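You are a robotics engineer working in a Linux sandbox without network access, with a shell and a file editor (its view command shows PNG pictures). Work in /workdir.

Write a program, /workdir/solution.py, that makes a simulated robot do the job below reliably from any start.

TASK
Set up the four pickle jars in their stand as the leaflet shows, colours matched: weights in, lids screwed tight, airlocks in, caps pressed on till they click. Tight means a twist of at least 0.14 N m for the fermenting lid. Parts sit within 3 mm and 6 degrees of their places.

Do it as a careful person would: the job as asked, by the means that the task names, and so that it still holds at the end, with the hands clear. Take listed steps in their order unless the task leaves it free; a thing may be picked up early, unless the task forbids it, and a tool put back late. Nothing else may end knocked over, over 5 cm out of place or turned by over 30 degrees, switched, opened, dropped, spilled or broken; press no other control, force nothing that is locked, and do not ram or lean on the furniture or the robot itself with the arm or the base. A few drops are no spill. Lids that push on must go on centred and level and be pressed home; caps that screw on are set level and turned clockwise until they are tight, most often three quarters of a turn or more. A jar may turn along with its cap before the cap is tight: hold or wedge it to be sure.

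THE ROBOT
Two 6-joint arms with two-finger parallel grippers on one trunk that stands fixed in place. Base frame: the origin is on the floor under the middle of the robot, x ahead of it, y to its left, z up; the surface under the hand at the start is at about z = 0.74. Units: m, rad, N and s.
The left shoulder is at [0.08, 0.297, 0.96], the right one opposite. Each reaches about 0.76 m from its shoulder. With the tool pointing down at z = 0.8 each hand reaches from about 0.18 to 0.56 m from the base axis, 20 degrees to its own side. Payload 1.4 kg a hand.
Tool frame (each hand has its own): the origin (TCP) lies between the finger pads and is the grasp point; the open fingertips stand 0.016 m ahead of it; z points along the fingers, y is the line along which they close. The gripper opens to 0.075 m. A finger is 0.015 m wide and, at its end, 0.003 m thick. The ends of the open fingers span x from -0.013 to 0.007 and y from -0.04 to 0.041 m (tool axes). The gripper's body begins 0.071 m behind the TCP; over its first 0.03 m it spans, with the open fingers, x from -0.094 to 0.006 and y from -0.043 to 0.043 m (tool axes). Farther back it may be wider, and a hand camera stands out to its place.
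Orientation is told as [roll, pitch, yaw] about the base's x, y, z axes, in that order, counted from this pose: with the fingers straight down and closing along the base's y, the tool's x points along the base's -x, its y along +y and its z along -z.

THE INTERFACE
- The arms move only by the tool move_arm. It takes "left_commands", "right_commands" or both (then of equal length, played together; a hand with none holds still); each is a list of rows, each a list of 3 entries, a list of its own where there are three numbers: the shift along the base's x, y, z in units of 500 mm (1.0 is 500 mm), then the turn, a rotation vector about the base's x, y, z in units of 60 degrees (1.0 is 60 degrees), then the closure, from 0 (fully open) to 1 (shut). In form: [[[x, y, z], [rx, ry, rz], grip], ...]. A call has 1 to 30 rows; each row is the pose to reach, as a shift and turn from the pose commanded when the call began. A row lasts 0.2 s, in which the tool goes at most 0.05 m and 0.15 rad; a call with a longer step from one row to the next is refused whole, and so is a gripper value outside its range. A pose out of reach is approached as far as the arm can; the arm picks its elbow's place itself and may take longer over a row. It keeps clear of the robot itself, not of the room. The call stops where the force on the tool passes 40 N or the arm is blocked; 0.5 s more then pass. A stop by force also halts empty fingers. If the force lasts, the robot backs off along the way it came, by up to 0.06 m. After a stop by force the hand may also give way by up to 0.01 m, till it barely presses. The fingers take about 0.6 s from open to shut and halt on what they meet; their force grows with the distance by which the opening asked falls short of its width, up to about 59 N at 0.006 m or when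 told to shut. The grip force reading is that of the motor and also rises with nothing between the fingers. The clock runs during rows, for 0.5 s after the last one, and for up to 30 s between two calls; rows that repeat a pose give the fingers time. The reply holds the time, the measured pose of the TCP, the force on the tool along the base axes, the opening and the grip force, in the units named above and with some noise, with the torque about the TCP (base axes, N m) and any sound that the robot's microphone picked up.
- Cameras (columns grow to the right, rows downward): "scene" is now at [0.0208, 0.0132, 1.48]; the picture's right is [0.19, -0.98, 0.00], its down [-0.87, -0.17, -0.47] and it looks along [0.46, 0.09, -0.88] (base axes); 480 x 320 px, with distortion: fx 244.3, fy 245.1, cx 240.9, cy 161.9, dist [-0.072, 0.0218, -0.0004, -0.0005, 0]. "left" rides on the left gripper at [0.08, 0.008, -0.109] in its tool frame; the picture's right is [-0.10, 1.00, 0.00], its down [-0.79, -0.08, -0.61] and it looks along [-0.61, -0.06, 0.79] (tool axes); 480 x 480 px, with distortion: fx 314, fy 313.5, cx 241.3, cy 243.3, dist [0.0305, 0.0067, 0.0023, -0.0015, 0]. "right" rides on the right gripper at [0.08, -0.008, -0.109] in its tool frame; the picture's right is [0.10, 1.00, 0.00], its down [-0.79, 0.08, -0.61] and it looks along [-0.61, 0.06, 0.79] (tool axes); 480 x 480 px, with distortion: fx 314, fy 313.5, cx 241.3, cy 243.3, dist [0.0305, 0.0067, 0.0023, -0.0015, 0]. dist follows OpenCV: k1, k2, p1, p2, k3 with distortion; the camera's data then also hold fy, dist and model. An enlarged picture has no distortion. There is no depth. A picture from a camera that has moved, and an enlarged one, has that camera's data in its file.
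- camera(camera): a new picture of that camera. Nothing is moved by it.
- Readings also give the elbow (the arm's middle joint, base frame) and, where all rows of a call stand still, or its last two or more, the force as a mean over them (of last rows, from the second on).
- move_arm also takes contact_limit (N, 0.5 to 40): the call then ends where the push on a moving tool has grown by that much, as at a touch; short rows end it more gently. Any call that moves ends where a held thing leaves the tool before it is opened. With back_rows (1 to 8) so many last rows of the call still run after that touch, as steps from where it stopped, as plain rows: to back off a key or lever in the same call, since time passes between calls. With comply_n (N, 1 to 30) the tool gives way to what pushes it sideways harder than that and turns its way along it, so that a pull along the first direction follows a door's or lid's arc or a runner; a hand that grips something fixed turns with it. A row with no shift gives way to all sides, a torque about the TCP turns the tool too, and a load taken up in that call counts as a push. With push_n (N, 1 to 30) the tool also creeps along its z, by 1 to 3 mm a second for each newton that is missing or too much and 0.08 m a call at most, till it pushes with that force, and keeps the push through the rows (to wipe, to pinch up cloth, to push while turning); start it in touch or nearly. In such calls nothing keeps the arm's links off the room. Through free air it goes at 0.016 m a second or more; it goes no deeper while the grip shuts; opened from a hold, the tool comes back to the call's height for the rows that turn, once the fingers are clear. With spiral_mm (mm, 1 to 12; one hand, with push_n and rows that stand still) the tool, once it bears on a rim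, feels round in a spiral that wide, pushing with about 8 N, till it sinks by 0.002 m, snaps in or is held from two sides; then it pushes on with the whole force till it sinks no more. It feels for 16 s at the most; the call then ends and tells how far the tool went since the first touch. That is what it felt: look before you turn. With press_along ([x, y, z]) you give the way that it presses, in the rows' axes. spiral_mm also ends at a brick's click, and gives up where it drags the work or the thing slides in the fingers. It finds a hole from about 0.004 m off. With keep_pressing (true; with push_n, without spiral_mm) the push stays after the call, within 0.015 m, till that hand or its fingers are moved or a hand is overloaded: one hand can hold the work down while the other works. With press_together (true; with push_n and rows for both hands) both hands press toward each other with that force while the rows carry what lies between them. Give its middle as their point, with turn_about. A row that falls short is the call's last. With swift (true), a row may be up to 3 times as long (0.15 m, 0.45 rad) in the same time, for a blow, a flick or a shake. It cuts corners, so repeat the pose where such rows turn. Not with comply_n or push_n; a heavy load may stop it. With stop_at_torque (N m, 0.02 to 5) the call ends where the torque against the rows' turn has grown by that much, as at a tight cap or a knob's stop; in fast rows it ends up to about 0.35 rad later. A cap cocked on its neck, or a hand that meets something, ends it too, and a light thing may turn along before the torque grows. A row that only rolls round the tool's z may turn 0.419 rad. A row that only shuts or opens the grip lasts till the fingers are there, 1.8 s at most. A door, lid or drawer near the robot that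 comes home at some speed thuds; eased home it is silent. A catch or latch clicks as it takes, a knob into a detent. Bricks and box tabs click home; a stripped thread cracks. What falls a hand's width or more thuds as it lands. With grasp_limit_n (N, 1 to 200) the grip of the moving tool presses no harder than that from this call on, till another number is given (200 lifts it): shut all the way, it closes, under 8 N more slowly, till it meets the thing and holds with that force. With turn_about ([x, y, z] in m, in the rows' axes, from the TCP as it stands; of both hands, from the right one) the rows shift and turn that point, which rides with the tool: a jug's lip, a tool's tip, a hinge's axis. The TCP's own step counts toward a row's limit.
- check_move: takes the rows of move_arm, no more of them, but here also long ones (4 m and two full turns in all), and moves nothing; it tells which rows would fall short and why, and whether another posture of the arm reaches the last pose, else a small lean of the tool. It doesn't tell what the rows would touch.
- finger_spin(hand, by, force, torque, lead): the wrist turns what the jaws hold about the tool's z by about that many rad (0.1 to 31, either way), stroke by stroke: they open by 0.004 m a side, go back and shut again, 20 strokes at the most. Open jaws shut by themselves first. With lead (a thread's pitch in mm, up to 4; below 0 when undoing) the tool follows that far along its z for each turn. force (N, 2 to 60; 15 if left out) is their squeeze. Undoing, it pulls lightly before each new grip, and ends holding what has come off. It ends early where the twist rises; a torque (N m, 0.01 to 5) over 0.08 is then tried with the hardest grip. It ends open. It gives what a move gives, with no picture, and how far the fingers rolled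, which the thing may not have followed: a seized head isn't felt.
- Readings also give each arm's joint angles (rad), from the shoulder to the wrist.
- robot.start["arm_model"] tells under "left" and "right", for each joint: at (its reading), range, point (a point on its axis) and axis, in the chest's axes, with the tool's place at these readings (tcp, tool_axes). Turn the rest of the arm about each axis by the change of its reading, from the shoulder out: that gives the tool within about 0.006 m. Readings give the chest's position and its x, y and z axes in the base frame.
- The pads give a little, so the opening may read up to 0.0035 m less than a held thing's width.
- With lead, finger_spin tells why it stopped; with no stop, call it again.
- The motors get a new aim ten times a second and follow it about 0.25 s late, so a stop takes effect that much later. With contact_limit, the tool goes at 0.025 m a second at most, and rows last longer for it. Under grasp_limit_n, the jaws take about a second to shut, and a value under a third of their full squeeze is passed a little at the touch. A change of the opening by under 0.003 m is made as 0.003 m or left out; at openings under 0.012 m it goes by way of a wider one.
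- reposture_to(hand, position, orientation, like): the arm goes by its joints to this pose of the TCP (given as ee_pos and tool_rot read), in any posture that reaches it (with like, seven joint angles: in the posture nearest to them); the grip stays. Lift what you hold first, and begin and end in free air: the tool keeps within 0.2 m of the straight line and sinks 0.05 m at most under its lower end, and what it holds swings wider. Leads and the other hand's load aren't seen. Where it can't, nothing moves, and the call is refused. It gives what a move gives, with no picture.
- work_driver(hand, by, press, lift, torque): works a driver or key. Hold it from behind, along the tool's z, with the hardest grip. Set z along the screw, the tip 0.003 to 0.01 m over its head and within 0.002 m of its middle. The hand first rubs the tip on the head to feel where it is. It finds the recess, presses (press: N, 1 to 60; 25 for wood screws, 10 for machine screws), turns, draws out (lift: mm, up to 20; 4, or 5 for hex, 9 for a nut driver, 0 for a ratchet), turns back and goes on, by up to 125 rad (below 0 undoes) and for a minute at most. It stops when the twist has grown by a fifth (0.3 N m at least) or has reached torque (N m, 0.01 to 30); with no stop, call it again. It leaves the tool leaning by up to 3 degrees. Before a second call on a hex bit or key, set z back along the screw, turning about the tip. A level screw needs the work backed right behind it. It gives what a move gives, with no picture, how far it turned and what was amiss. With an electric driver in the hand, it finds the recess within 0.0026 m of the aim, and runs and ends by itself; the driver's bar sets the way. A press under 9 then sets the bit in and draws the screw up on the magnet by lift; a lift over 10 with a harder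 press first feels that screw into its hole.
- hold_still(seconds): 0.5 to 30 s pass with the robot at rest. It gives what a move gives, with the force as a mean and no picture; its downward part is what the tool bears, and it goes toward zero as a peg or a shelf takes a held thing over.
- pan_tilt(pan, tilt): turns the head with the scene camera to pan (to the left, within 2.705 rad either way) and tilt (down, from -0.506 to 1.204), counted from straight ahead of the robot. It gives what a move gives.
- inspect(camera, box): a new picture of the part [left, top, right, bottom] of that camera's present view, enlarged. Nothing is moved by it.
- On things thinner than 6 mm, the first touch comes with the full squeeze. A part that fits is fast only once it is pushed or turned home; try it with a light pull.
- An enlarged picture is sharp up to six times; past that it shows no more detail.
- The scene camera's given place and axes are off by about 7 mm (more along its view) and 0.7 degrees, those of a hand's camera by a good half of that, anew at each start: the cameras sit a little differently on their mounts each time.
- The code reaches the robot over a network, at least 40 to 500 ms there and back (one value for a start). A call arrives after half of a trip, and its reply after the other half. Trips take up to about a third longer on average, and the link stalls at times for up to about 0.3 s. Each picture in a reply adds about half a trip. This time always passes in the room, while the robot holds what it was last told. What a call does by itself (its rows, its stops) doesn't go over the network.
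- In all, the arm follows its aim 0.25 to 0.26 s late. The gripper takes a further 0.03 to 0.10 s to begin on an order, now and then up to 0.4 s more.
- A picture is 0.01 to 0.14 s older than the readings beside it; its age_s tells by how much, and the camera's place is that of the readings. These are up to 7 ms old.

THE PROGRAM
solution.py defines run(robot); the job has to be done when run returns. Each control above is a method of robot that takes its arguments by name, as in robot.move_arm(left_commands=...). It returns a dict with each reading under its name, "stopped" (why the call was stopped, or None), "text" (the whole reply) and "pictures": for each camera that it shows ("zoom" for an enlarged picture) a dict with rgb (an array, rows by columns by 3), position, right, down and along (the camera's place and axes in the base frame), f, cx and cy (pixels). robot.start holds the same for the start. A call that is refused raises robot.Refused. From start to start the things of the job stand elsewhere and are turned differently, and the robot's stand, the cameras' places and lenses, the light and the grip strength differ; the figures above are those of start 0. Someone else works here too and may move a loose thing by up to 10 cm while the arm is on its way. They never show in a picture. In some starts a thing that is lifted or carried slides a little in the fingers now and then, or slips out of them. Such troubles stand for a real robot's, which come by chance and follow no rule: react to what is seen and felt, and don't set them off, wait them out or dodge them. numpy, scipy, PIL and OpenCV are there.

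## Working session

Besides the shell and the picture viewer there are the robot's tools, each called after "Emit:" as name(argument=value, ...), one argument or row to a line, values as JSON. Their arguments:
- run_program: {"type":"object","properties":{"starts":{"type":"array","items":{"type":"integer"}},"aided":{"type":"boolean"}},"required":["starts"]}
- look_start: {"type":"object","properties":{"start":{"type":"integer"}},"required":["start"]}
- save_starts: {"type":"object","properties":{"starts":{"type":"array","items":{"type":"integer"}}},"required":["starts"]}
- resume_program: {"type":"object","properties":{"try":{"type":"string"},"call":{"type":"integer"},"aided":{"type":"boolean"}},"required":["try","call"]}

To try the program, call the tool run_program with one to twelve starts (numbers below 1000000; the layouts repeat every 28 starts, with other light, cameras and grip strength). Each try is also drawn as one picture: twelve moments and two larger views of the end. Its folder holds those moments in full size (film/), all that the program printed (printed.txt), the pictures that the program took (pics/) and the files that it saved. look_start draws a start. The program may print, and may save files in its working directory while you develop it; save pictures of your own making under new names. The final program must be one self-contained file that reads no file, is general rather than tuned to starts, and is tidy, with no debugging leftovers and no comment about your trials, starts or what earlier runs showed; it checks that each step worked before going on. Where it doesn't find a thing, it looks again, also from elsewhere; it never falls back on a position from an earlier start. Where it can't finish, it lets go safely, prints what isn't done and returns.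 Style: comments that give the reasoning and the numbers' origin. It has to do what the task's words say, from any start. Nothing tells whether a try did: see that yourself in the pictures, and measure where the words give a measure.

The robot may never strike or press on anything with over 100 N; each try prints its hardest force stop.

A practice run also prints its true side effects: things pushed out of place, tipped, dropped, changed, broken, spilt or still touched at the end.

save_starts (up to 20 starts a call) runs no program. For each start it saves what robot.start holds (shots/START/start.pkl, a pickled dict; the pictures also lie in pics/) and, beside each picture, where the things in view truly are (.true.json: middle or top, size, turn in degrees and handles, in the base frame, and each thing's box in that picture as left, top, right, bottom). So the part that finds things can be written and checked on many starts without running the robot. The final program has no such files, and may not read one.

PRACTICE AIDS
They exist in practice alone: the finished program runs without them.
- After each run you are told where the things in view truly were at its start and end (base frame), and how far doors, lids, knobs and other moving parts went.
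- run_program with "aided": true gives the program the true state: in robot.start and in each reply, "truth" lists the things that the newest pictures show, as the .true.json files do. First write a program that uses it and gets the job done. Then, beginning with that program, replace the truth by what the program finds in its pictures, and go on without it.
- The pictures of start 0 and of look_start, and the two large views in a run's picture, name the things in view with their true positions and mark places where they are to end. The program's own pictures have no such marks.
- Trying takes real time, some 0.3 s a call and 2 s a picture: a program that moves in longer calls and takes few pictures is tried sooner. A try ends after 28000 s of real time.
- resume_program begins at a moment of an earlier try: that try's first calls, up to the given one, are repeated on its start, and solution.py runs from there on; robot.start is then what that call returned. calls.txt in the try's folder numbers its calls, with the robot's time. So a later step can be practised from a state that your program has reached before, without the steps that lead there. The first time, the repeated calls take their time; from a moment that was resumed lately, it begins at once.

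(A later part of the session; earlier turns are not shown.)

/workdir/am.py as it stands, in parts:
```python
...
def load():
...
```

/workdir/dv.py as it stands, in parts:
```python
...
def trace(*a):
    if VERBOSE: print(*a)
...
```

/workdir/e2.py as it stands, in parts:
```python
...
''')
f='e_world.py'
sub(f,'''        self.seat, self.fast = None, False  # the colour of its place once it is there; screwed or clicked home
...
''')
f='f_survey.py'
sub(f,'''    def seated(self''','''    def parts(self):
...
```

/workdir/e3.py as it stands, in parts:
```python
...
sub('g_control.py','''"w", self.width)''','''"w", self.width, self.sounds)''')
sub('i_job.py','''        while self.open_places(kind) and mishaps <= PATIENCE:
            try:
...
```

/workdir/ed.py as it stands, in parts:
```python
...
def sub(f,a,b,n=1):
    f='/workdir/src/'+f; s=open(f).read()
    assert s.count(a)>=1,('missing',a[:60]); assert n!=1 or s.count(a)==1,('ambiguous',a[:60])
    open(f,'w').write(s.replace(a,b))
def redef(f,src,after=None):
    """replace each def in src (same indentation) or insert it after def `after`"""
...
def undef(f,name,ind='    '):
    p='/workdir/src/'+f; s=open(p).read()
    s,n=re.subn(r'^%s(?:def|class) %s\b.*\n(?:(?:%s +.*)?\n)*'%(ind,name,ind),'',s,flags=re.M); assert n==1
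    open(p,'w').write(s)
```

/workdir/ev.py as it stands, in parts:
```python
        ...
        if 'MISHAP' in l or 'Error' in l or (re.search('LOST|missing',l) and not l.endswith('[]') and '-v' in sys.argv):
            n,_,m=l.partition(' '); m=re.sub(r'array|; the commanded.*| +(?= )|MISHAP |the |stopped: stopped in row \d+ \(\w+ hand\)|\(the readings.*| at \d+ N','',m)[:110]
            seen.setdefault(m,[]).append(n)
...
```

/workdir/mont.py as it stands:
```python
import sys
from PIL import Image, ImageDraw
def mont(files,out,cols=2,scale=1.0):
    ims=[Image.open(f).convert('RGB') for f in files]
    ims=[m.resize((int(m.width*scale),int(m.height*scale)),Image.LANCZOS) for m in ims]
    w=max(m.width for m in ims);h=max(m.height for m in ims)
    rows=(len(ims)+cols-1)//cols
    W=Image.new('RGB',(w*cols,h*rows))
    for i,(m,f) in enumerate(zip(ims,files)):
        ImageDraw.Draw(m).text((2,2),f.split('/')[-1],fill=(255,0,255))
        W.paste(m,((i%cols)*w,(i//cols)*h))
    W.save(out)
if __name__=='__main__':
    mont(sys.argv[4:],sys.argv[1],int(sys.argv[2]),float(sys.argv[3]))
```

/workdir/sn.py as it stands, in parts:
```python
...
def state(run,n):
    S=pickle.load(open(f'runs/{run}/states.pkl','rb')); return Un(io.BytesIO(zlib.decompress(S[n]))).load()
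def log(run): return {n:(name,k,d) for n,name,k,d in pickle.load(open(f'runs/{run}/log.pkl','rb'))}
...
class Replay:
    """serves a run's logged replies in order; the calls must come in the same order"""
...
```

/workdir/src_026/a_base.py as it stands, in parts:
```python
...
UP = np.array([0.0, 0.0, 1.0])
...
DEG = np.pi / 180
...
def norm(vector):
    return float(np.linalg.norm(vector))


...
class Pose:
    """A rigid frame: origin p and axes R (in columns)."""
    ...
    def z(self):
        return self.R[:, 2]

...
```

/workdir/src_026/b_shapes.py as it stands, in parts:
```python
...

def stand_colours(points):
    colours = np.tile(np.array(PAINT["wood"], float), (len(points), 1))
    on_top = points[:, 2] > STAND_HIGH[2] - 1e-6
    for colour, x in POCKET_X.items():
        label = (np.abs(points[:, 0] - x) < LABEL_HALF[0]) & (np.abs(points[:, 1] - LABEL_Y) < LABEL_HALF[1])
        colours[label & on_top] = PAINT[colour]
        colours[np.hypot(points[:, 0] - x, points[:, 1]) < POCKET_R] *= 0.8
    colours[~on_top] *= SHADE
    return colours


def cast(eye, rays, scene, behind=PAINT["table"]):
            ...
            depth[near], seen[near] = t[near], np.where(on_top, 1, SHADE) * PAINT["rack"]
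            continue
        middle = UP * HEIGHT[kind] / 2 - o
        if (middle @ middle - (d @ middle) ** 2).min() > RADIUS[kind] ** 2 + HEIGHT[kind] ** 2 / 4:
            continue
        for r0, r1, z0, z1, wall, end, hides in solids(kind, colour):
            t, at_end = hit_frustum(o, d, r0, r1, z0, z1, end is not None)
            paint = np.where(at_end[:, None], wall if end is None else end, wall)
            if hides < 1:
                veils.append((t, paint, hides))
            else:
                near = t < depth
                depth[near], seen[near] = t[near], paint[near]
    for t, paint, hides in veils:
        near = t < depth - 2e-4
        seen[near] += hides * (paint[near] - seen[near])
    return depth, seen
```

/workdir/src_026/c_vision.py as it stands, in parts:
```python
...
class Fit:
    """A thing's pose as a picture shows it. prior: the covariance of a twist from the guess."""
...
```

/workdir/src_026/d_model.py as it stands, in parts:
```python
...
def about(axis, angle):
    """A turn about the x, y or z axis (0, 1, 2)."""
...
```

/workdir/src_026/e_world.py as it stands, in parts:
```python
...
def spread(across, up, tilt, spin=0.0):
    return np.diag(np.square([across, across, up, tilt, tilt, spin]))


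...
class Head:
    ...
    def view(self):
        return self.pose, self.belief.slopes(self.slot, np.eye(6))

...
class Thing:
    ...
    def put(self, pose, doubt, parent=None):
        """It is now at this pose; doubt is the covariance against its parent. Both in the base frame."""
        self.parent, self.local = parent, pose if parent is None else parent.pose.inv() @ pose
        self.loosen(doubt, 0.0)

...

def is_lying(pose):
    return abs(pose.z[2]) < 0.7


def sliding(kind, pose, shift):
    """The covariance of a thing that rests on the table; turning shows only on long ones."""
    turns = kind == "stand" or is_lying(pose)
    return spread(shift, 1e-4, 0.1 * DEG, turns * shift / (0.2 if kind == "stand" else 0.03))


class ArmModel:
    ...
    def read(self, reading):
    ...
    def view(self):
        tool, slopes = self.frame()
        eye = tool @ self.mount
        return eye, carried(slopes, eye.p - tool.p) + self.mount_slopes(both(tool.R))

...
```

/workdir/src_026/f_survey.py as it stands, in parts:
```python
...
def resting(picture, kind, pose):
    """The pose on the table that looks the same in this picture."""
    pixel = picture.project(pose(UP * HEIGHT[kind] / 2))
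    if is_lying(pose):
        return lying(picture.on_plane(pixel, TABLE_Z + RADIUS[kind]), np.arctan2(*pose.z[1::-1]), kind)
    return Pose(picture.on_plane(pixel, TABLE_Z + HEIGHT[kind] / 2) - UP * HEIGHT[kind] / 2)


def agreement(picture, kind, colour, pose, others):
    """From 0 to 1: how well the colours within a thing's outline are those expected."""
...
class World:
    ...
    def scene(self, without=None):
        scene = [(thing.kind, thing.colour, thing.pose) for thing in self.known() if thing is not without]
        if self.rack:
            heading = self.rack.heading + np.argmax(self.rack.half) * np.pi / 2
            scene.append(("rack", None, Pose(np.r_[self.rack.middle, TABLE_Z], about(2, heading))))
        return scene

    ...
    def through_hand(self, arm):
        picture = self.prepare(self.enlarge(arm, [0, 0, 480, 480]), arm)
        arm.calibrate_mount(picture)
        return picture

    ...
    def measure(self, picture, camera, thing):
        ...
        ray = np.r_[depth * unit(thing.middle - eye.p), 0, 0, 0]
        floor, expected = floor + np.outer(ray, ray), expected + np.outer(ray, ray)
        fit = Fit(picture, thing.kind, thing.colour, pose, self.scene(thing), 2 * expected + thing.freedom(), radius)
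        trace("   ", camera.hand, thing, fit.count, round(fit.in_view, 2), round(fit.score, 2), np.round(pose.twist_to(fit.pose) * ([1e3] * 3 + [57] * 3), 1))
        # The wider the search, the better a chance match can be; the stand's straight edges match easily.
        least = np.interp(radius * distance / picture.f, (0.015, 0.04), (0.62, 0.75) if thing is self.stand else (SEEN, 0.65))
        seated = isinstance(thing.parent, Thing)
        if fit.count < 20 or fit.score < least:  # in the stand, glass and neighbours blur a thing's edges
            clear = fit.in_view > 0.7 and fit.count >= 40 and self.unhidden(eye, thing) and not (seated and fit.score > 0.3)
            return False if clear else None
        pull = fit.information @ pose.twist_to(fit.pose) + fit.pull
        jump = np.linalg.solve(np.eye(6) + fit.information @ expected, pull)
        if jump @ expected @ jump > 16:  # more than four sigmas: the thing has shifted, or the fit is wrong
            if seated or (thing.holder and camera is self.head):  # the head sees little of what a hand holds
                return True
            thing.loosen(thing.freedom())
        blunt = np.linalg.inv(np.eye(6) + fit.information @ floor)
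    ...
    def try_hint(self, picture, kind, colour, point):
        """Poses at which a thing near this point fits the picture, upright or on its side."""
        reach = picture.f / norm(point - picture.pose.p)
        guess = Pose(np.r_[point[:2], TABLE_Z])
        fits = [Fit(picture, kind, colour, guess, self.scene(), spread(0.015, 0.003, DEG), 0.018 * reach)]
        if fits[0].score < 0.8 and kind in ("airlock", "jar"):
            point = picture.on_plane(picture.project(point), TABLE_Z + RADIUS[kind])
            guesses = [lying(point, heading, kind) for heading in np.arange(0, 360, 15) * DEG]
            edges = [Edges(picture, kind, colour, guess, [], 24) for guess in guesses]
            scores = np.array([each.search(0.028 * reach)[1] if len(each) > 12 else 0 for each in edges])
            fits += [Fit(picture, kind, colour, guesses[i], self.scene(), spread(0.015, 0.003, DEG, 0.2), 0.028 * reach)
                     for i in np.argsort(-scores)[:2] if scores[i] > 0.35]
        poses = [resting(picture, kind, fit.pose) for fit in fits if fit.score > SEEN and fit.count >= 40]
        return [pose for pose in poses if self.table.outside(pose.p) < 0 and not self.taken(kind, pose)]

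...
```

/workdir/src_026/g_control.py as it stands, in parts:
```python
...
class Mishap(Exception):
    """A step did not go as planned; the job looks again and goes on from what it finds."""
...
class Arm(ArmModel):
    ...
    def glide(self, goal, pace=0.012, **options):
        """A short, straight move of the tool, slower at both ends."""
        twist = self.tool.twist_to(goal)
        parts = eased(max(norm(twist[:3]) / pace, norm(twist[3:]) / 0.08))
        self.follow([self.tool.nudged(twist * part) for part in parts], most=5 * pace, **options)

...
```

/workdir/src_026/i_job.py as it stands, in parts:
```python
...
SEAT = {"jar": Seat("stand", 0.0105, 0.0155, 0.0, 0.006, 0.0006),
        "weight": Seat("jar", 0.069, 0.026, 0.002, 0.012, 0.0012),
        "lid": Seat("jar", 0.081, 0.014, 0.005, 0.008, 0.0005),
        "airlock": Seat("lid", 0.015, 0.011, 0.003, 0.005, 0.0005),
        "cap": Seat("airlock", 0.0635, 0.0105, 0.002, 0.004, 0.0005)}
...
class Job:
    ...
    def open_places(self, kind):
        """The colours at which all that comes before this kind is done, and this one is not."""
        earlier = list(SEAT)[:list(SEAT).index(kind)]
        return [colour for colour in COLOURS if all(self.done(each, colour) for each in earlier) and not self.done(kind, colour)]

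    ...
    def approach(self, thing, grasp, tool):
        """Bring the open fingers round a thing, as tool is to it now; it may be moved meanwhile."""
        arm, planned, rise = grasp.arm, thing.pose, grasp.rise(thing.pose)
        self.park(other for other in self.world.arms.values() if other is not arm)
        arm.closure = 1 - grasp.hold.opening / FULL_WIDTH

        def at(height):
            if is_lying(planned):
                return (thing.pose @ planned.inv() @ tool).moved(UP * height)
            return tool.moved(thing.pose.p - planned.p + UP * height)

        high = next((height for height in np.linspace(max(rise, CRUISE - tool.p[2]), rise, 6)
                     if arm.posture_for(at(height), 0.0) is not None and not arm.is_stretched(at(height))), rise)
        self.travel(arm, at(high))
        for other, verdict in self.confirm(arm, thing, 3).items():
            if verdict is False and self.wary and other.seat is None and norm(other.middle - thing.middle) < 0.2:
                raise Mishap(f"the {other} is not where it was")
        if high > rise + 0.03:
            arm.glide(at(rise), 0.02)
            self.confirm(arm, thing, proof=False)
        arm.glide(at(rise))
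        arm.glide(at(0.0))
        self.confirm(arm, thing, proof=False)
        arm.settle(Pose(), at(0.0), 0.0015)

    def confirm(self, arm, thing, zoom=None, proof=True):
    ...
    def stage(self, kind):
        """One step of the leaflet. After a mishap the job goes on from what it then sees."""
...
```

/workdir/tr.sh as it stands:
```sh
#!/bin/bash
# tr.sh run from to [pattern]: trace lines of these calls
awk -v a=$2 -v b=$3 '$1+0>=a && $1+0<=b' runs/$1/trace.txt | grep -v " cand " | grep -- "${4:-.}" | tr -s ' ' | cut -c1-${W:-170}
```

```bash
cd /workdir && grep -H "STOP.*left the tool" runs/0*/trace.txt | cut -c1-90; python3 - <<'E'
from sn import *
import glob
for run in sorted(glob.glob('runs/02[016]*')):
    run=run[5:]; T=open(f'runs/{run}/trace.txt').read().split('\n'); plan=None
    for l in T:
        if ' PLAN ' in l: plan=l
        if 'STOP' in l and 'left the tool' in l: print(run,l.split()[0],plan[:90])
E
W=170 ./tr.sh 026_start135 715 800 "REP\|PLAN\|TRUTH\|MISHAP\|STOP\|LOST\|missing" | head -30; cat zv.py
```

```text
runs/013_start1/trace.txt:156 STOP stopped in row 5 (left hand): the held thing left the t
runs/019_start0/trace.txt:1186 STOP stopped in row 2 (right hand): the held thing left the
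runs/019_start1/trace.txt:383 STOP stopped in row 2 (left hand): the held thing left the t
runs/019_start1/trace.txt:861 STOP stopped in row 2 (right hand): the held thing left the 
runs/019_start1/trace.txt:903 STOP stopped in row 2 (right hand): the held thing left the 
runs/021_start119/trace.txt:145 STOP stopped in row 5 (right hand): the held thing left th
runs/021_start135/trace.txt:102 STOP stopped in row 6 (left hand): the held thing left the
runs/026_start116/trace.txt:704 STOP stopped in row 10 (left hand): the held thing left th
runs/026_start135/trace.txt:728 STOP stopped in row 9 (left hand): the held thing left the
021_start119 145 135 PLAN green jar [ 0.5518 -0.3705  0.7401] green right 30 True 0.8 True
021_start135 102 93 PLAN green jar [0.623  0.0046 0.74  ] green left 50 True 2.04 True
026_start116 704 685 PLAN airlock [0.7967 0.4138 0.74  ] purple left 75 False 17.66 False
026_start135 728 715 PLAN airlock [0.5955 0.2414 0.755 ] purple left -60 False 9.51 False
715 TRUTH airlock [-11.7 -0.3 0.3] z 0.884 tilt 0/0.1
715 REP seated airlock [-0.3 0.4 -0.5] 0.9
715 PLAN airlock [0.5955 0.2414 0.755 ] purple left -60 False 9.51 False
718 TRUTH airlock [-13.2 -0. -0.1] z 0.755 tilt 90/90.0
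720 TRUTH airlock [-13.2 -0. -0. ] z 0.755 tilt 90/90.0
723 TRUTH airlock [-13.2 -0. -0. ] z 0.755 tilt 90/90.0
726 TRUTH airlock [-13.1 -0.7 0. ] z 0.783 tilt 90/89.7
728 STOP stopped in row 9 (left hand): the held thing left the tool; the commanded pose is now the measured one 0.0101 [-0.6 1.8 2.5]
728 MISHAP the left arm was stopped: stopped in row 9 (left hand): the held thing left the tool; the commanded pose is now the measured one
739 LOST []
739 missing []
739 PLAN airlock [ 0.4312 -0.1318 0.755 ] purple right 60 True 1.45 True
743 TRUTH airlock [-12.4 0.1 -0. ] z 0.755 tilt 90/90.0
745 TRUTH airlock [-12.5 0. -0. ] z 0.755 tilt 90/90.0
748 TRUTH airlock [-12.5 0.1 -0. ] z 0.755 tilt 90/90.0
752 TRUTH airlock [-12.2 -0.8 0.7] z 0.784 tilt 90/90.4
756 TRUTH stand [-13.7 -0.2 0.8] z 0.753 tilt 0/0.1; airlock [-11.9 -0.8 -0.1] z 0.921 tilt 3/1.3
759 TRUTH stand [-13.7 -0.2 0.8] z 0.753 tilt 0/0.1; airlock [-11.6 -0.1 -0.7] z 0.902 tilt 1/0.3
765 TRUTH airlock [-10.4 -2.1 -0.2] z 0.896 tilt 1/0.5
766 REP down airlock 60 [-1.2 -0.3 2. ]
767 REP sunk airlock [-3.4 -2.7 -1.2]
770 TRUTH stand [-13.7 -0.2 0.8] z 0.753 tilt 0/0.1; airlock [-11.5 -1.2 0.3] z 0.885 tilt 1/0.3
770 REP seen airlock [-1.5 -0.7 1. ] 0.3
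776 TRUTH airlock [-11.1 -0.3 0.2] z 0.884 tilt 0/0.1
776 REP seated airlock [-0.2 -0. -0.2] 0.6
776 PLAN cap [ 0.4062 -0.3261 0.74 ] purple right 20 True 0.43 True
779 TRUTH 
781 TRUTH 
784 TRUTH 
787 TRUTH 
"""[SRC=..] zv.py RUN:n1,n2 ... : zoomed crop round the first measured thing with expected (magenta) edges -> /tmp/m.png"""
from sn import *
import contextlib
def replay(run,ns,kind):
    S=sorted(pickle.load(open(f'runs/{run}/states.pkl','rb'))); k=max(s for s in S if s<min(ns)); j=state(run,k); W=j.world
    R=j.robot=W.robot=Replay(run,k,max(ns)); out={}; m=World.measure
    def measure(self,pic,cam,t):
        if R.n in ns and R.n not in out and t.kind==kind:
            pic.pose=cam.view()[0]; c=pic.project(t.middle); h=int(1.5*max(RADIUS[kind],HEIGHT[kind]/2)*pic.f/norm(t.middle-pic.pose.p)); s=160/h
            im=cv2.warpAffine(pic.rgb,np.c_[s*np.eye(2),160-s*c],(320,320),flags=cv2.INTER_CUBIC)
            e=Edges(pic,t.kind,t.colour,t.pose,self.scene(t))
            for p in e.pixels if len(e) else []: cv2.circle(im,tuple(np.round((p-c)*s+160).astype(int)),1,(255,0,255),-1)
            out[R.n]=cv2.putText(im,f'{run[9:]}:{R.n}',(4,14),0,0.5,(0,255,0))
        return m(self,pic,cam,t)
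    World.measure=measure
    try:
        for kd in SEAT:
            if j.open_places(kd): j.stage(kd)
    except End: pass
    except AssertionError as e: print('diverged',e,file=sys.stderr)
    World.measure=m
    return list(out.values())
ims=[]
for arg in sys.argv[2:]:
    run,ns=arg.split(':')
    with contextlib.redirect_stdout(io.StringIO()): ims+=replay(run,list(map(int,ns.split(','))),sys.argv[1])
ims+=[ims[0]*0]*(-len(ims)%4 if len(ims)>4 else 0)
cv2.imwrite('/tmp/m.png',np.vstack([np.hstack(ims[i:i+4]) for i in range(0,len(ims),4)])[...,::-1])
```

```bash
cd /workdir && W=170 ./tr.sh 026_start116 740 790 "right airlock" | head -20; grep "cand airlock" runs/026_start116/trace.txt | awk '$1>700 && $1<745' | cut -c1-120 | head -20; python3 mont.py /tmp/m.png 3 0.6 runs/026_start116/p0743.jpg runs/026_start116/p0747.jpg runs/026_start116/p0759.jpg runs/026_start116/p0763.jpg runs/026_start116/p0775.jpg runs/026_start116/p0781.jpg
```

```text
743 right airlock 387 1.0 0.5 [-1.1 -3.2 2. 0.2 -0.1 0.4]
747 right airlock 383 0.99 0.5 [ 0.9 -0.3 2. -0.3 0.1 -0. ]
750 right airlock 263 0.67 0.33 [-1.7 0. -3.6 1.6 -0.4 -0.4]
752 right airlock 243 0.63 0.36 [ 1.2 1.2 -2.6 1.3 1.3 0.3]
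759 right airlock 388 1.0 0.53 [-1.9 -1.6 2.1 0.4 0.4 0.3]
763 right airlock 314 1.0 0.5 [-0.1 -1.1 2.6 -0.2 -0.2 1.2]
766 right airlock 353 1.0 0.53 [-0.2 -1. 2.9 -0.2 -0.2 0.9]
769 right airlock 353 1.0 0.52 [-0. 0.2 2.4 -0.2 -0.2 0.7]
775 right airlock 296 0.84 0.51 [ 1.4 0.6 1.8 -0.6 -0.4 1.3]
778 right airlock 244 1.0 0.72 [ 1.3 0.3 -0.2 -1.2 0.8 0.1]
781 right airlock 218 1.0 0.71 [ 2.3 1. -0.1 -0.4 -0.2 0. ]
786 right airlock 172 1.0 0.82 [ 6.8 3.6 -0.4 -0.2 -0.5 -0. ]
715   cand airlock None 0.45 0.48 [ 0.3748 -0.1938  0.74  ] False 1
715   cand airlock None 0.42 0.48 [ 0.3824 -0.1635  0.74  ] False 1
715   cand airlock None 0.0 0.48 [0.6039 0.1943 0.74  ] False 1
715   cand airlock None 0.0 0.48 [0.5849 0.093  0.74  ] False 1
715   cand airlock None 0.0 0.48 [ 0.5656 -0.0158  0.74  ] False 1
715   cand airlock None -0.05 0.48 [0.6695 0.2253 0.755 ] True 1
741   cand airlock None 0.51 0.48 [ 0.3744 -0.2198  0.755 ] True 1
741   cand airlock None 0.5 0.48 [ 0.3749 -0.218   0.755 ] True 0
741   cand airlock None 0.47 0.48 [ 0.3881 -0.134   0.755 ] True 0
741   cand airlock None 0.42 0.48 [ 0.3748 -0.1938  0.74  ] False 0
741   cand airlock None 0.41 0.48 [ 0.3743 -0.1834  0.74  ] False 0
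741   cand airlock None 0.4 0.48 [ 0.3799 -0.195   0.74  ] False 0
741   cand airlock None 0.4 0.48 [ 0.3801 -0.1946  0.74  ] False 0
741   cand airlock None 0.38 0.48 [ 0.3824 -0.1635  0.74  ] False 0
741   cand airlock None 0.32 0.48 [0.7986 0.2114 0.755 ] True 0
741   cand airlock None 0.31 0.48 [ 0.5783 -0.0312  0.74  ] False 0
741   cand airlock None 0.31 0.48 [0.5914 0.0985 0.74  ] False 0
741   cand airlock None 0.29 0.48 [ 0.8844 -0.269   0.755 ] True 0
741   cand airlock None 0.28 0.48 [0.6645 0.0936 0.755 ] True 0
741   cand airlock None 0.28 0.48 [0.5849 0.0931 0.74  ] False 0
```

View /tmp/m.png

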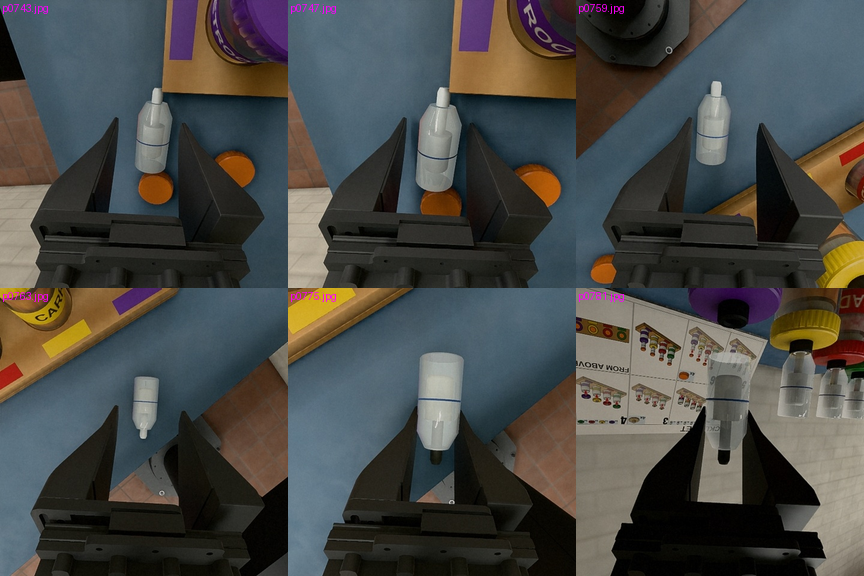

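```bash
cd /workdir && python3 - <<'E'
from sn import *
for run,a,b in [('026_start116',699,705),('026_start135',724,729),('021_start119',141,146),('021_start135',98,103)]:
    L=log(run); h='right' if '119' in run else 'left'
    print(run,[(n,L[n][2].get(h+'_width'),L[n][2].get(h+'_gripper_force'),L[n][2].get('heard')) for n in range(a,b) if L[n][0]=='move_arm'], L[b-1][2][h+'_ee_pos'])
E
for r in 021_start119:135:200 021_start135:93:160; do IFS=: read a b c <<< $r; W=150 ./tr.sh $a $b $c "PLAN\|MISHAP\|LOST\|missing" | head -6; done
cat > flip.py <<'E'
"""flip.py RUN from to: scores of both directions of lying things in each picture"""
from sn import *
import contextlib
run,a,b=sys.argv[1],int(sys.argv[2]),int(sys.argv[3])
S=sorted(pickle.load(open(f'runs/{run}/states.pkl','rb'))); k=max(s for s in S if s<a); j=state(run,k); W=j.world
R=j.robot=W.robot=Replay(run,k,b); m=World.measure; out=[]
def measure(self,pic,cam,t):
    if t.kind in('airlock','jar') and is_lying(t.pose) and R.n>=a:
        pic.pose=cam.view()[0]; res=[]
        for pose in (t.pose,t.pose@Pose(UP*0.09,about(0,np.pi))):
            f=Fit(pic,t.kind,t.colour,pose,self.scene(t),spread(0.004,0.002,DEG,3*DEG),0.008*pic.f/norm(t.middle-pic.pose.p))
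            res.append((f.count,round(f.score,2),round(f.support,2),round(agreement(pic,t.kind,t.colour,f.pose,self.scene(t)),2)))
        out.append(f'{R.n} {cam.hand} {bool(t.holder)} {res}')
    return m(self,pic,cam,t)
World.measure=measure
with contextlib.redirect_stdout(io.StringIO()):
  try:
    for kd in SEAT:
        if j.open_places(kd): j.stage(kd)
  except End: pass
  except AssertionError as e: out.append(f'diverged {e}')
print('\n'.join(out))
E
python3 flip.py 026_start116 742 776 & python3 flip.py 026_start135 716 753 > /tmp/f2; wait; cat /tmp/f2
```

```text
026_start116 [(699, 0.0283, 25.8, None), (700, 0.0283, 26.0, None), (702, 0.0283, 31.0, None), (703, 0.0283, 31.3, None), (704, 0.0067, 0.0, None)] [0.3445, -0.1383, 0.8314]
026_start135 [(724, 0.0289, 27.4, None), (725, 0.0289, 27.6, None), (727, 0.0289, 27.5, None), (728, 0.0101, 0.0, 'thud')] [0.3589, -0.0549, 0.8162]
021_start119 [(141, 0.0749, 0.0, None), (142, 0.0749, 0.0, None), (144, 0.0553, 40.1, None), (145, 0.0364, 0.0, None)] [0.5635, -0.3951, 0.8671]
021_start135 [(98, 0.0749, 0.1, None), (100, 0.0749, 0.1, None), (101, 0.0554, 44.9, None), (102, 0.0016, 0.1, None)] [0.6491, -0.0075, 0.869]
135 PLAN green jar [ 0.5518 -0.3705 0.7401] green right 30 True 0.8 True
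145 MISHAP the right arm was stopped: stopped in row 5 (right hand): the held thing left the tool; the commanded pose is now the measured one
155 LOST []
155 missing []
155 PLAN red jar [0.6171 0.3989 0.74 ] red left 30 True 0.86 True
189 PLAN green jar [ 0.5457 -0.3684 0.74 ] green right 30 True 0.87 True
93 PLAN green jar [0.623 0.0046 0.74 ] green left 50 True 2.04 True
102 MISHAP the left arm was stopped: stopped in row 6 (left hand): the held thing left the tool; the commanded pose is now the measured one
111 LOST []
111 missing []
111 PLAN green jar [0.6185 0.0071 0.74 ] green left 50 True 2.57 True
141 PLAN purple jar [0.5011 0.2697 0.74 ] purple left 50 True 3.27 True
743 right False [(387, 0.5, 0.45, 0.59), (500, 0.57, 0.5, 0.65)]
744 scene False [(41, 0.86, 0.51, 0.54), (93, 0.69, 0.52, 0.53)]
747 right False [(383, 0.51, 0.42, 0.58), (491, 0.59, 0.5, 0.62)]
750 right True [(259, 0.35, 0.29, 0.54), (313, 0.44, 0.31, 0.56)]
752 right True [(241, 0.37, 0.24, 0.62), (312, 0.45, 0.36, 0.63)]
753 scene True [(45, 0.32, 0.33, 0.49), (56, 0.39, 0.38, 0.47)]
759 right False [(388, 0.53, 0.44, 0.64), (504, 0.61, 0.54, 0.68)]
760 scene False [(144, 0.65, 0.61, 0.66), (266, 0.58, 0.46, 0.66)]
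763 right False [(311, 0.48, 0.44, 0.61), (313, 0.63, 0.67, 0.66)]
764 scene False [(0, 0.0, 0.0, 0.0), (0, 0.0, 0.0, 0.0)]
766 right False [(353, 0.54, 0.42, 0.63), (352, 0.69, 0.67, 0.67)]
769 right False [(354, 0.52, 0.43, 0.64), (351, 0.66, 0.65, 0.66)]
775 right True [(294, 0.5, 0.4, 0.66), (298, 0.65, 0.62, 0.67)]
717 left False [(333, 0.56, 0.59, 0.41), (387, 0.54, 0.45, 0.45)]
718 scene False [(154, 0.71, 0.77, 0.66), (182, 0.58, 0.51, 0.64)]
720 left False [(403, 0.54, 0.59, 0.41), (463, 0.48, 0.42, 0.4)]
723 left False [(361, 0.49, 0.56, 0.34), (418, 0.51, 0.45, 0.39)]
726 left True [(243, 0.38, 0.48, 0.38), (250, 0.27, 0.1, 0.61)]
739 scene False [(228, 0.64, 0.72, 0.69), (300, 0.62, 0.4, 0.68)]
742 right False [(316, 0.65, 0.68, 0.63), (329, 0.53, 0.47, 0.63)]
743 scene False [(0, 0.0, 0.0, 0.0), (0, 0.0, 0.0, 0.0)]
745 right False [(361, 0.69, 0.67, 0.61), (380, 0.55, 0.46, 0.61)]
748 right False [(357, 0.7, 0.67, 0.62), (373, 0.55, 0.46, 0.59)]
752 right True [(293, 0.68, 0.6, 0.62), (295, 0.47, 0.35, 0.62)]
```

```bash
cd /workdir && python3 zv.py airlock 026_start135:717,723,742,748
```

```text
(no output)
```

View /tmp/m.png

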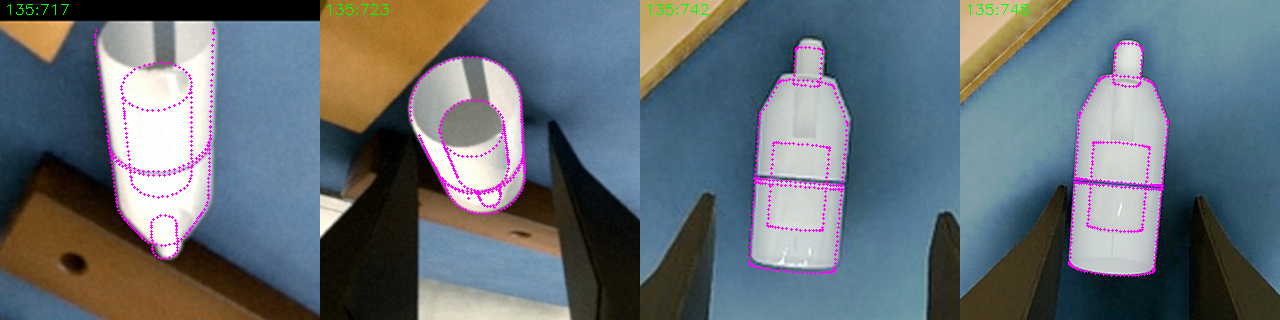

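```bash
cd /workdir && cat > /tmp/a.py <<'E'
from ed import *
undef('e_world.py','is_lying',ind='')
redef('b_shapes.py','''
def is_lying(pose):
    return abs(pose.z[2]) < 0.7
''',after='stand_colours')
sub('b_shapes.py','''            if hides < 1:
                veils.append((t, paint, hides))
''','''            if hides < 1:  # on its side, the shell is lit from above and looks milky
                veils.append((t, paint, 0.9 if is_lying(pose) else hides))
''')
E
python3 - < /tmp/a.py
cat > flip.py <<'E'
"""flip.py RUN from to: scores of both directions of lying things in each picture (old model drives the replay)"""
import os; os.environ['SRC']='src_026'
from sn import *
import contextlib,glob
new={}; exec(''.join(open(f).read() for f in sorted(glob.glob('/workdir/src/[a-f]*.py'))),new)
run,a,b=sys.argv[1],int(sys.argv[2]),int(sys.argv[3])
S=sorted(pickle.load(open(f'runs/{run}/states.pkl','rb'))); k=max(s for s in S if s<a); j=state(run,k); W=j.world
R=j.robot=W.robot=Replay(run,k,b); m=World.measure; out=[]
def measure(self,pic,cam,t):
    if t.kind in('airlock','jar') and is_lying(t.pose) and R.n>=a:
        pic.pose=cam.view()[0]; res=[]
        for pose in (t.pose,t.pose@Pose(UP*0.09,about(0,np.pi))):
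            f=new['Fit'](pic,t.kind,t.colour,pose,self.scene(t),spread(0.004,0.002,DEG,3*DEG),0.008*pic.f/norm(t.middle-pic.pose.p))
            res.append((f.count,round(f.score,2),round(f.support,2),round(new['agreement'](pic,t.kind,t.colour,f.pose,self.scene(t)),2)))
        if res[0][0]: out.append(f'{R.n} {cam.hand} {bool(t.holder)} {res}')
    return m(self,pic,cam,t)
World.measure=measure
with contextlib.redirect_stdout(io.StringIO()):
  try:
    for kd in SEAT:
        if j.open_places(kd): j.stage(kd)
  except End: pass
  except AssertionError as e: out.append(f'diverged {e}')
print('\n'.join(out))
E
python3 flip.py 026_start116 742 776 & python3 flip.py 026_start135 716 753 > /tmp/f2; wait; cat /tmp/f2
```

```text
743 right False [(291, 0.58, 0.54, 0.66), (391, 0.71, 0.59, 0.7)]
744 scene False [(43, 0.79, 0.67, 0.73), (94, 0.72, 0.54, 0.65)]
747 right False [(288, 0.64, 0.56, 0.67), (390, 0.77, 0.61, 0.68)]
750 right True [(181, 0.49, 0.3, 0.66), (215, 0.62, 0.41, 0.67)]
752 right True [(157, 0.41, 0.34, 0.67), (207, 0.63, 0.46, 0.67)]
753 scene True [(23, 0.35, 0.65, 0.4), (36, 0.38, 0.47, 0.37)]
759 right False [(291, 0.61, 0.53, 0.7), (397, 0.73, 0.61, 0.73)]
760 scene False [(102, 0.71, 0.59, 0.88), (209, 0.67, 0.51, 0.8)]
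763 right False [(225, 0.53, 0.59, 0.76), (224, 0.78, 0.89, 0.82)]
766 right False [(255, 0.65, 0.58, 0.8), (252, 0.92, 0.92, 0.86)]
769 right False [(254, 0.66, 0.59, 0.81), (253, 0.9, 0.89, 0.85)]
775 right True [(196, 0.64, 0.57, 0.85), (200, 0.88, 0.89, 0.87)]
717 left False [(237, 0.78, 0.82, 0.67), (294, 0.69, 0.56, 0.69)]
718 scene False [(115, 0.7, 0.82, 0.64), (148, 0.54, 0.43, 0.63)]
720 left False [(310, 0.8, 0.76, 0.62), (376, 0.68, 0.53, 0.58)]
723 left False [(286, 0.75, 0.7, 0.57), (351, 0.7, 0.55, 0.56)]
726 left True [(171, 0.66, 0.65, 0.62), (232, 0.59, 0.46, 0.56)]
739 scene False [(171, 0.71, 0.78, 0.73), (248, 0.64, 0.44, 0.67)]
742 right False [(228, 0.79, 0.9, 0.9), (247, 0.58, 0.64, 0.84)]
745 right False [(262, 0.93, 0.91, 0.91), (279, 0.69, 0.62, 0.84)]
748 right False [(260, 0.95, 0.91, 0.92), (268, 0.69, 0.6, 0.85)]
752 right True [(195, 0.96, 0.88, 0.92), (197, 0.61, 0.52, 0.85)]
```

```bash
cd /workdir && cat > /tmp/a.py <<'E'
from ed import *
redef('f_survey.py','''
def end_for_end(kind, pose):
    """A lying thing turned round about its plainest mark, the airlock's ring or the jar's band."""
    return pose @ Pose(2 * UP * {"airlock": 0.045, "jar": 0.0417}[kind], about(0, np.pi))
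''',after='lying')
redef('f_survey.py','''
    def turn_round(self, picture, thing):
        """A lying thing fits fairly well end for end, too. If a close picture suits that better, it is taken so."""
        radius, poses = 0.008 * picture.f / norm(thing.middle - picture.pose.p), (thing.pose, end_for_end(thing.kind, thing.pose))
        own, other = (Fit(picture, thing.kind, thing.colour, pose, self.scene(thing), spread(0.004, 0.002, DEG, 3 * DEG), radius)
                      for pose in poses)
        trace("REP ends", thing, own.count, round(own.score, 2), other.count, round(other.score, 2))
        better = min(own.count, other.count) > 100 and other.score > own.score + 0.04
        if better:
            thing.put(poses[1], sliding(thing.kind, poses[1], 0.004))
        return better
''',after='unhidden')
sub('f_survey.py','''            fits += [Fit(picture, kind, colour, guesses[i], self.scene(), spread(0.015, 0.003, DEG, 0.2), 0.028 * reach)
                     for i in np.argsort(-scores)[:2] if scores[i] > 0.35]
''','''            prior = spread(0.015, 0.003, DEG, 0.2)
            for guess in (guesses[i] for i in np.argsort(-scores)[:2] if scores[i] > 0.35):
                fits.append(Fit(picture, kind, colour, guess, self.scene(), prior, 0.028 * reach))
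                guess = end_for_end(kind, resting(picture, kind, fits[-1].pose))
                fits.append(Fit(picture, kind, colour, guess, self.scene(), prior, 0.008 * reach))
''')
sub('i_job.py','''        arm.glide(at(rise))
        arm.glide(at(0.0))
''','''        arm.glide(at(rise))
        if is_lying(planned) and self.world.turn_round(self.world.through_hand(arm), thing):
            raise Mishap(f"the {thing} lies the other way round")
        arm.glide(at(0.0))
''')
E
python3 - < /tmp/a.py; W=185 ./tr.sh 026_start123 196 292 "REP\|PLAN\|TRUTH\|MISHAP\|drive\|STOP\|LOST\|left weight\|settled" | sed 's/short \[[^]]*\]//; s/(the readings.*//' | awk 'NR<=84'
```

```text
196 drive left 1  xyz [ 0.2 -0.2 1.6] F [ 1.9 -0.9 -1.2] [-0.02 0.01 -0.03] w 0.0129 
197 drive left 1  xyz [ 0.2 -0.2 1.6] F [ 1.7 -0.7 -2.1] [ 0. 0.01 -0.03] w 0.0129 
198 drive left 1  xyz [ 0.1 -0.2 1.6] F [ 2. -0.8 -1. ] [ 0.02 -0.04 -0.04] w 0.0129 
199 drive left 1  xyz [ 0.2 -0.2 1.4] F [ 2.3 -1.4 -1.1] [ 0. -0.03 -0.02] w 0.0129 
199 settled [ 0.8 -0.6 -1.3 0.4 -0.8 -0.7]
199 TRUTH weight [-22.1 5.1 0.8] z 0.861 tilt 1/0.9
200 drive left 10  xyz [ 0.1 -0.2 0.7] F [0.4 0.3 0.8] [0.02 0.01 0.04] w 0.0129 
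200 REP down weight 20 [-0.9 0.3 1.2]
200 REP sunk weight [-0.9 0.3 1.2]
201 drive left 1  xyz [ 0.5 -1. 1. ] F [-0.6 0. -0.8] [-0.02 -0.01 -0.02] w 0.0129 
202 drive left 1  xyz [-1.6 0.8 -0.7] F [0.9 0.7 0. ] [ 0. 0.01 -0.06] w 0.0129 
203 drive left 1  xyz [ 1.2 -0.7 -0. ] F [ 2.1 0.2 -0.5] [-0.04 0.02 -0.01] w 0.0129 
204 drive left 1  xyz [ 0.6 -0.3 -0.1] F [-3.1 0. -0.7] [ 0.06 0.01 -0.03] w 0.0129 
204 settled [ 0.6 -0.4 -1.1 0.4 -0.2 -0.5]
204 REP centred [-0.6 0.4 3.1]
205 drive left 1  xyz [ 0.3 -0.2 0.1] F [-1.5 -0.1 -1.1] [-0.03 -0.01 0. ] w 0.0129 
207 drive left 5  xyz [ 1. -0.4 0.7] F [-0.3 -0.5 -0.7] [-0.02 -0.02 0.01] w 0.0221 
208 left weight 155 1.0 0.48 [-0.7 0.5 2.2 -0.7 -1.1 0. ]
209 TRUTH weight [-22.1 4.6 -0.4] z 0.832 tilt 0/0.4
209 REP seated weight [-0.7 -0.8 0.1] 0.1
209 PLAN weight [0.3123 0.305 0.74 ] red left 20 True 0.74 True
210 drive left 16  xyz [-0.6 -0.6 -0.4] F [0.9 0.2 0.4] [-0.06 -0.01 -0.05] w 0.0319 
211 left weight 155 1.0 0.89 [ 0.3 1.2 -0.2 -0.1 -0.7 0. ]
211 left weight 0 0.0 0.0 [0. 0. 0. 0. 0. 0.]
212 TRUTH weight [-21.6 4. 0.5] z 0.751 tilt 0/0.0
213 drive left 6  xyz [-0.4 0.6 -0.2] F [0.1 0.1 1.6] [-0.04 0. -0.03] w 0.0319 
214 left weight 165 1.0 0.92 [ 1. -0.1 -0.4 0.3 -0.8 -0. ]
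214 left weight 0 0.0 0.0 [0. 0. 0. 0. 0. 0.]
214 TRUTH weight [-21.6 4. 0.5] z 0.751 tilt 0/0.1
215 drive left 1  xyz [ 0.2 -0. 0.9] F [-0.4 0. 0.9] [-0.03 -0.01 -0.01] w 0.0319 
216 drive left 3  xyz [ 0.1 -0.3 0.2] F [-1.3 0.2 0.1] [-0.04 -0.03 0.02] w 0.0319 
217 left weight 145 0.85 0.7 [ 0.6 0.7 -0.1 0.3 -0.2 -0. ]
217 left weight 0 0.0 0.0 [0. 0. 0. 0. 0. 0.]
217 TRUTH weight [-21.6 4. -0.5] z 0.752 tilt 0/0.1
217 settled [ 0.3 -0.1 0.4 -0. 0.1 -0.1]
219 drive left 4  xyz [1.3 0.1 0.9] F [ 0.3 -0.4 -2. ] [-0.01 -0.03 0. ] w 0.0129 
220 left weight 101 0.6 0.88 [ 1.2 0.5 -0. 0.9 -0.7 -0. ]
220 left weight 0 0.0 0.0 [0. 0. 0. 0. 0. 0.]
220 TRUTH weight [-21.6 4.2 1. ] z 0.78 tilt 1/0.4
221 drive left 24  xyz [ 1.7 -0.7 4.4] F [-5.2 3.7 -2.6] [-0.01 -0.04 -0.01] w 0.0129 
222 left weight 102 0.61 0.56 [-1.2 0.8 0.7 -0.2 -0.9 -0. ]
222 left weight 105 0.69 0.68 [ 0.3 -0.7 0.2 0.1 -0.3 -0. ]
223 TRUTH stand [-24.8 4.2 0.7] z 0.753 tilt 0/0.1; red jar [-22.5 4.7 0.8] z 0.798 tilt 0/0.2; weight [-22. 3.6 -0.6] z 0.884 tilt 1/0.4
224 drive left 3  xyz [ 0.6 -0.8 11.6] F [-0.2 1.3 -0.7] [-0.01 -0.03 -0.02] w 0.0129 
225 left weight 113 0.69 0.47 [-3.5 2.6 2.2 -4.3 -5.7 -0. ]
225 left weight 111 0.73 0.54 [ 0.1 -0.4 -0.3 0.1 -0.3 -0. ]
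226 TRUTH stand [-24.8 4.2 0.7] z 0.753 tilt 0/0.1; red jar [-22.6 4.7 0.8] z 0.798 tilt 0/0.2; weight [-22.8 4.4 -2.9] z 0.855 tilt 2/6.9
226 MISHAP the weight sits too far askew in the fingers
228 drive left 2  xyz [ 0.5 -0.3 2.7] F [-5. 3. 0.] [-0.03 -0.02 -0.02] w 0.0129 
230 drive left 35  xyz [ 0.1 -1.8 0.3] F [ 1. -0.5 -1.4] [ 0. -0.04 0.02] w 0.0129 
236 LOST []
236 PLAN weight [0.2695 0.4769 1.1344] red left 20 True 3.59 False
237 drive left 19  xyz [-0.5 -0.1 -0.4] F [ 0.8 -0.1 0.9] [-0.01 -0.04 0.01] w 0.0129 
238 left weight 101 0.6 0.81 [ 0.8 -0.1 1.2 -0.7 6.2 0.1]
238 left weight 51 0.32 0.54 [-2.3 0.7 1. -0.2 -0.8 -0. ]
238 left weight 0 0.0 0.0 [0. 0. 0. 0. 0. 0.]
239 TRUTH weight [-22.9 4.7 1.5] z 0.783 tilt 9/5.6
240 drive left 9  xyz [-0.5 0.1 -2.3] F [0. 1. 6.2] [ 0. -0.02 -0.03] w 0.0129 
241 drive left 3  xyz [ 0.1 -0.2 -0.3] F [0.1 0.3 0.7] [-0.01 0.02 0. ] w 0.0129 
242 drive left 1  xyz [-0.4 -0.3 -0.1] F [ 0.9 0.2 -0.9] [-0.02 0.01 -0.01] w 0.0129 
244 drive left 5  xyz [ 1.8 -0.6 0.8] F [-0.2 -0.1 -1.4] [ 0. -0.02 0.03] w 0.0221 
245 left weight 155 1.0 0.92 [ 1.8 0.6 0.4 -0.4 -0.7 -0. ]
245 left weight 61 0.4 0.78 [-1.2 1.1 0.7 -0.2 0.4 0. ]
245 left weight 0 0.0 0.0 [0. 0. 0. 0. 0. 0.]
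246 TRUTH weight [-21.4 4.5 -0.6] z 0.752 tilt 0/0.1
246 REP seated weight None 0.1
246 PLAN weight [0.3356 0.2995 0.7399] red left 25 True 0.5 True
247 drive left 4  xyz [ 1.1 -0.4 0.9] F [ 2.2 0.2 -0.1] [-0.01 -0.03 0.02] w 0.0319 
248 left weight 155 1.0 0.91 [-0.3 0.1 0.6 -0.4 -0.5 -0. ]
248 left weight 144 1.0 0.65 [-0.9 0.3 0.6 -0.5 -0.1 -0. ]
248 left weight 0 0.0 0.0 [0. 0. 0. 0. 0. 0.]
249 TRUTH weight [-21.4 4.6 -0.6] z 0.752 tilt 0/0.2
250 drive left 6  xyz [ 0.6 -0.1 0.1] F [-0.5 0.1 1.3] [-0.06 0.03 0.02] w 0.0319 
251 left weight 165 1.0 0.89 [ 1.2 -0.1 -0.4 -0.2 -0.6 -0. ]
251 left weight 48 0.32 0.88 [-1.5 1. 0.2 0.1 0.2 0. ]
251 left weight 0 0.0 0.0 [0. 0. 0. 0. 0. 0.]
251 TRUTH weight [-21.4 4.6 -0.6] z 0.752 tilt 0/0.2
252 drive left 1  xyz [0.6 0.1 0.3] F [1. 0. 1.5] [ 0. 0.04 -0.02] w 0.0319 
253 drive left 4  xyz [ 0.5 -0.4 0.6] F [ 0. -0.2 1.3] [0. 0.05 0. ] w 0.0319 
254 left weight 144 0.85 0.72 [ 1.3 0.1 -0.8 0. 0.1 0. ]
254 left weight 66 0.46 0.6 [-0.2 -0.1 -0.1 -0.2 -0.3 -0. ]
254 left weight 0 0.0 0.0 [0. 0. 0. 0. 0. 0.]
254 TRUTH weight [-21.3 4.6 -0.7] z 0.752 tilt 0/0.2
254 settled [ 0.8 -0.2 0.5 0.2 -0.4 -0.1]
```

```bash
cd /workdir && W=185 ./tr.sh 026_start123 221 224 "drive" | cut -c1-90; W=200 ./tr.sh 026_start123 266 292 "REP\|PLAN\|TRUTH\|MISHAP\|drive\|STOP\|LOST\|settled" | sed 's/(the readings.*one//; s/MISHAP.*/MISHAP/' ; python3 - <<'E'
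from sn import *
L=log('026_start123')
for n in [221,224]+list(range(274,287)):
    nm,k,d=L[n]
    if 'left_ee_pos' in d: print(n,nm,len(k.get('left_commands',[])),d['left_ee_pos'],d['left_joint angles'],d['left_ft_force'],d['left_width'])
E
```

```text
221 drive left 24 short [ -0. 1. -17. 6. 3. 4.] xyz [ 1.7 -0.7 4.4] F [-5.2 3.7 -2.6] [-0.
224 drive left 3 short [ 1. -12. -20. 19. 1. 3.] xyz [ 0.6 -0.8 11.6] F [-0.2 1.3 -0.7] [-
266 drive left 1 short [-0. 0. -9. 10. -1. -3.] xyz [0. 0.2 1.9] F [-1. 0.5 -1.5] [ 0.03 0.01 -0.02] w 0.0129 
266 settled [-0.1 0. 0.4 1. -0.5 -1.8]
266 TRUTH weight [-22.9 5.9 0.5] z 0.86 tilt 1/1.1
267 drive left 10 short [-1. -2. -1. -4. -3. -1.] xyz [ 1. -0.8 1.7] F [-0.7 1.1 1.3] [-0.01 0.04 0.02] w 0.0129 
267 REP down weight 25 [-1.8 1.2 0.3]
267 REP sunk weight [-1.8 1.2 0.3]
268 drive left 1 short [ 3. 0. 6. -9. 2. -0.] xyz [-0.2 -1.2 -1.3] F [-1. 0.4 0.6] [-0.01 -0.03 -0.02] w 0.0129 
269 drive left 1 short [ 0. 1. -2. 4. 0. 2.] xyz [-0.5 0. -0.2] F [ 0.4 -0.3 -0.2] [-0.01 -0.02 -0.02] w 0.0129 
269 settled [-0.1 -0.3 -0.2 0.6 0.1 -1. ]
269 REP centred [0.1 0.3 2.2]
270 drive left 1 short [-0. 0. -2. 1. -0. -0.] xyz [ 0.4 -0.1 0.5] F [ 0.1 0.6 -0.7] [-0.04 0. 0.01] w 0.0129 
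272 drive left 5 short [ 2. -0. 0. -3. 0. 1.] xyz [ 0.1 -1.1 0.3] F [-0.7 -0.5 -1.8] [0. 0.02 0.03] w 0.0221 
274 TRUTH weight [-22.5 3.6 0. ] z 0.832 tilt 0/0.4
274 REP seated weight [ 0.3 -1. 0.1] 0.4
274 PLAN weight [0.7379 0.3571 0.74 ] yellow left 50 True 4.5 True
276 drive left 36 short [ 1. -2. -16. 11. 2. 3.] xyz [ 1.7 -0. 6.2] F [-5.7 -1. 0.9] [ 0.03 -0.04 0. ] w 0.0319 
278 TRUTH weight [-19.4 4.3 0.5] z 0.751 tilt 0/0.1
279 drive left 4 short [ 1. 11. -25. 17. 2. 3.] xyz [ 0.1 -0.5 0.2] F [-18.8 -1.6 2.3] [ 0.06 -0.06 0.01] w 0.0319 
280 STOP stopped in row 5 (left hand): the force on the tool passed its limit at 40 N  0.0319 [ 7.5 1.4 -0.5]
280 MISHAP
281 STOP stopped in row 11 (left hand): the force on the tool passed its limit at 40 N  0.0319 [ 3.3 0.5 -2.5]
281 MISHAP
282 STOP stopped in row 8 (left hand): the force on the tool passed its limit at 40 N  0.0319 [ 5.8 1.7 -0.6]
282 MISHAP
283 STOP stopped in row 7 (left hand): the force on the tool passed its limit at 40 N  0.0319 [-4.2 -0.2 -1.7]
283 MISHAP
284 STOP stopped in row 7 (left hand): the force on the tool passed its limit at 40 N  0.0319 [ 4.5 1.3 -0.6]
284 MISHAP
285 drive left 10 short [ -0. 21. -78. -2. 1. 0.] xyz [13. 2. 12.1] F [-16.2 -1.7 -5.1] [ 0.05 -0.03 -0.03] w 0.0319 
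288 drive left 40 short [ 3. -0. 3. -1. -0. 2.] xyz [ 0.5 -0.6 -0.8] F [1.6 0.5 1.9] [-0.02 0.01 0.02] w 0.0319 
221 move_arm 25 [0.5159, 0.0077, 0.9079] [0.559, 0.969, 0.0, 0.696, 1.07, 1.546, 0.045] [-5.2, 3.7, -2.6] 0.0129
224 move_arm 4 [0.5176, 0.0053, 0.8788] [0.56, 0.983, 0.0, 0.784, 0.977, 1.546, 0.047] [-0.2, 1.3, -0.7] 0.0129
275 move_arm 30 [0.7417, 0.3599, 0.8232] [-0.134, 1.257, 0.0, 0.717, 0.241, 1.337, -0.154] [-6.5, -0.9, 1.3] 0.0319
276 move_arm 7 [0.7501, 0.3602, 0.7997] [-0.133, 1.388, 0.0, 0.541, 0.295, 1.337, -0.154] [-5.7, -1.0, 0.9] 0.0319
279 move_arm 5 [0.7549, 0.3611, 0.8055] [-0.134, 1.428, 0.0, 0.442, 0.346, 1.335, -0.155] [-18.8, -1.6, 2.3] 0.0319
280 move_arm 5 [0.7425, 0.3596, 0.7584] [-0.134, 1.48, 0.0, 0.483, 0.314, 1.335, -0.155] [7.5, 1.4, -0.5] 0.0319
281 move_arm 17 [0.7217, 0.3577, 0.7942] [-0.134, 1.388, 0.0, 0.471, 0.524, 1.337, -0.154] [3.3, 0.5, -2.5] 0.0319
282 move_arm 12 [0.6985, 0.3537, 0.8066] [-0.133, 1.332, 0.0, 0.487, 0.661, 1.339, -0.154] [5.8, 1.7, -0.6] 0.0319
283 move_arm 12 [0.6631, 0.349, 0.7792] [-0.133, 1.361, 0.0, 0.473, 0.815, 1.34, -0.154] [-4.2, -0.2, -1.7] 0.0319
284 move_arm 14 [0.6494, 0.3468, 0.7892] [-0.133, 1.356, 0.0, 0.429, 0.923, 1.34, -0.154] [4.5, 1.3, -0.6] 0.0319
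285 move_arm 11 [0.6199, 0.3424, 0.8598] [-0.131, 1.192, 0.0, 0.463, 1.114, 1.34, -0.154] [-16.2, -1.7, -5.1] 0.0319
286 reposture_to 0 [0.616, 0.3425, 0.8486] [-0.133, 1.223, 0.0, 0.44, 1.136, 1.34, -0.154] [2.1, -0.1, -0.1] 0.0319
```

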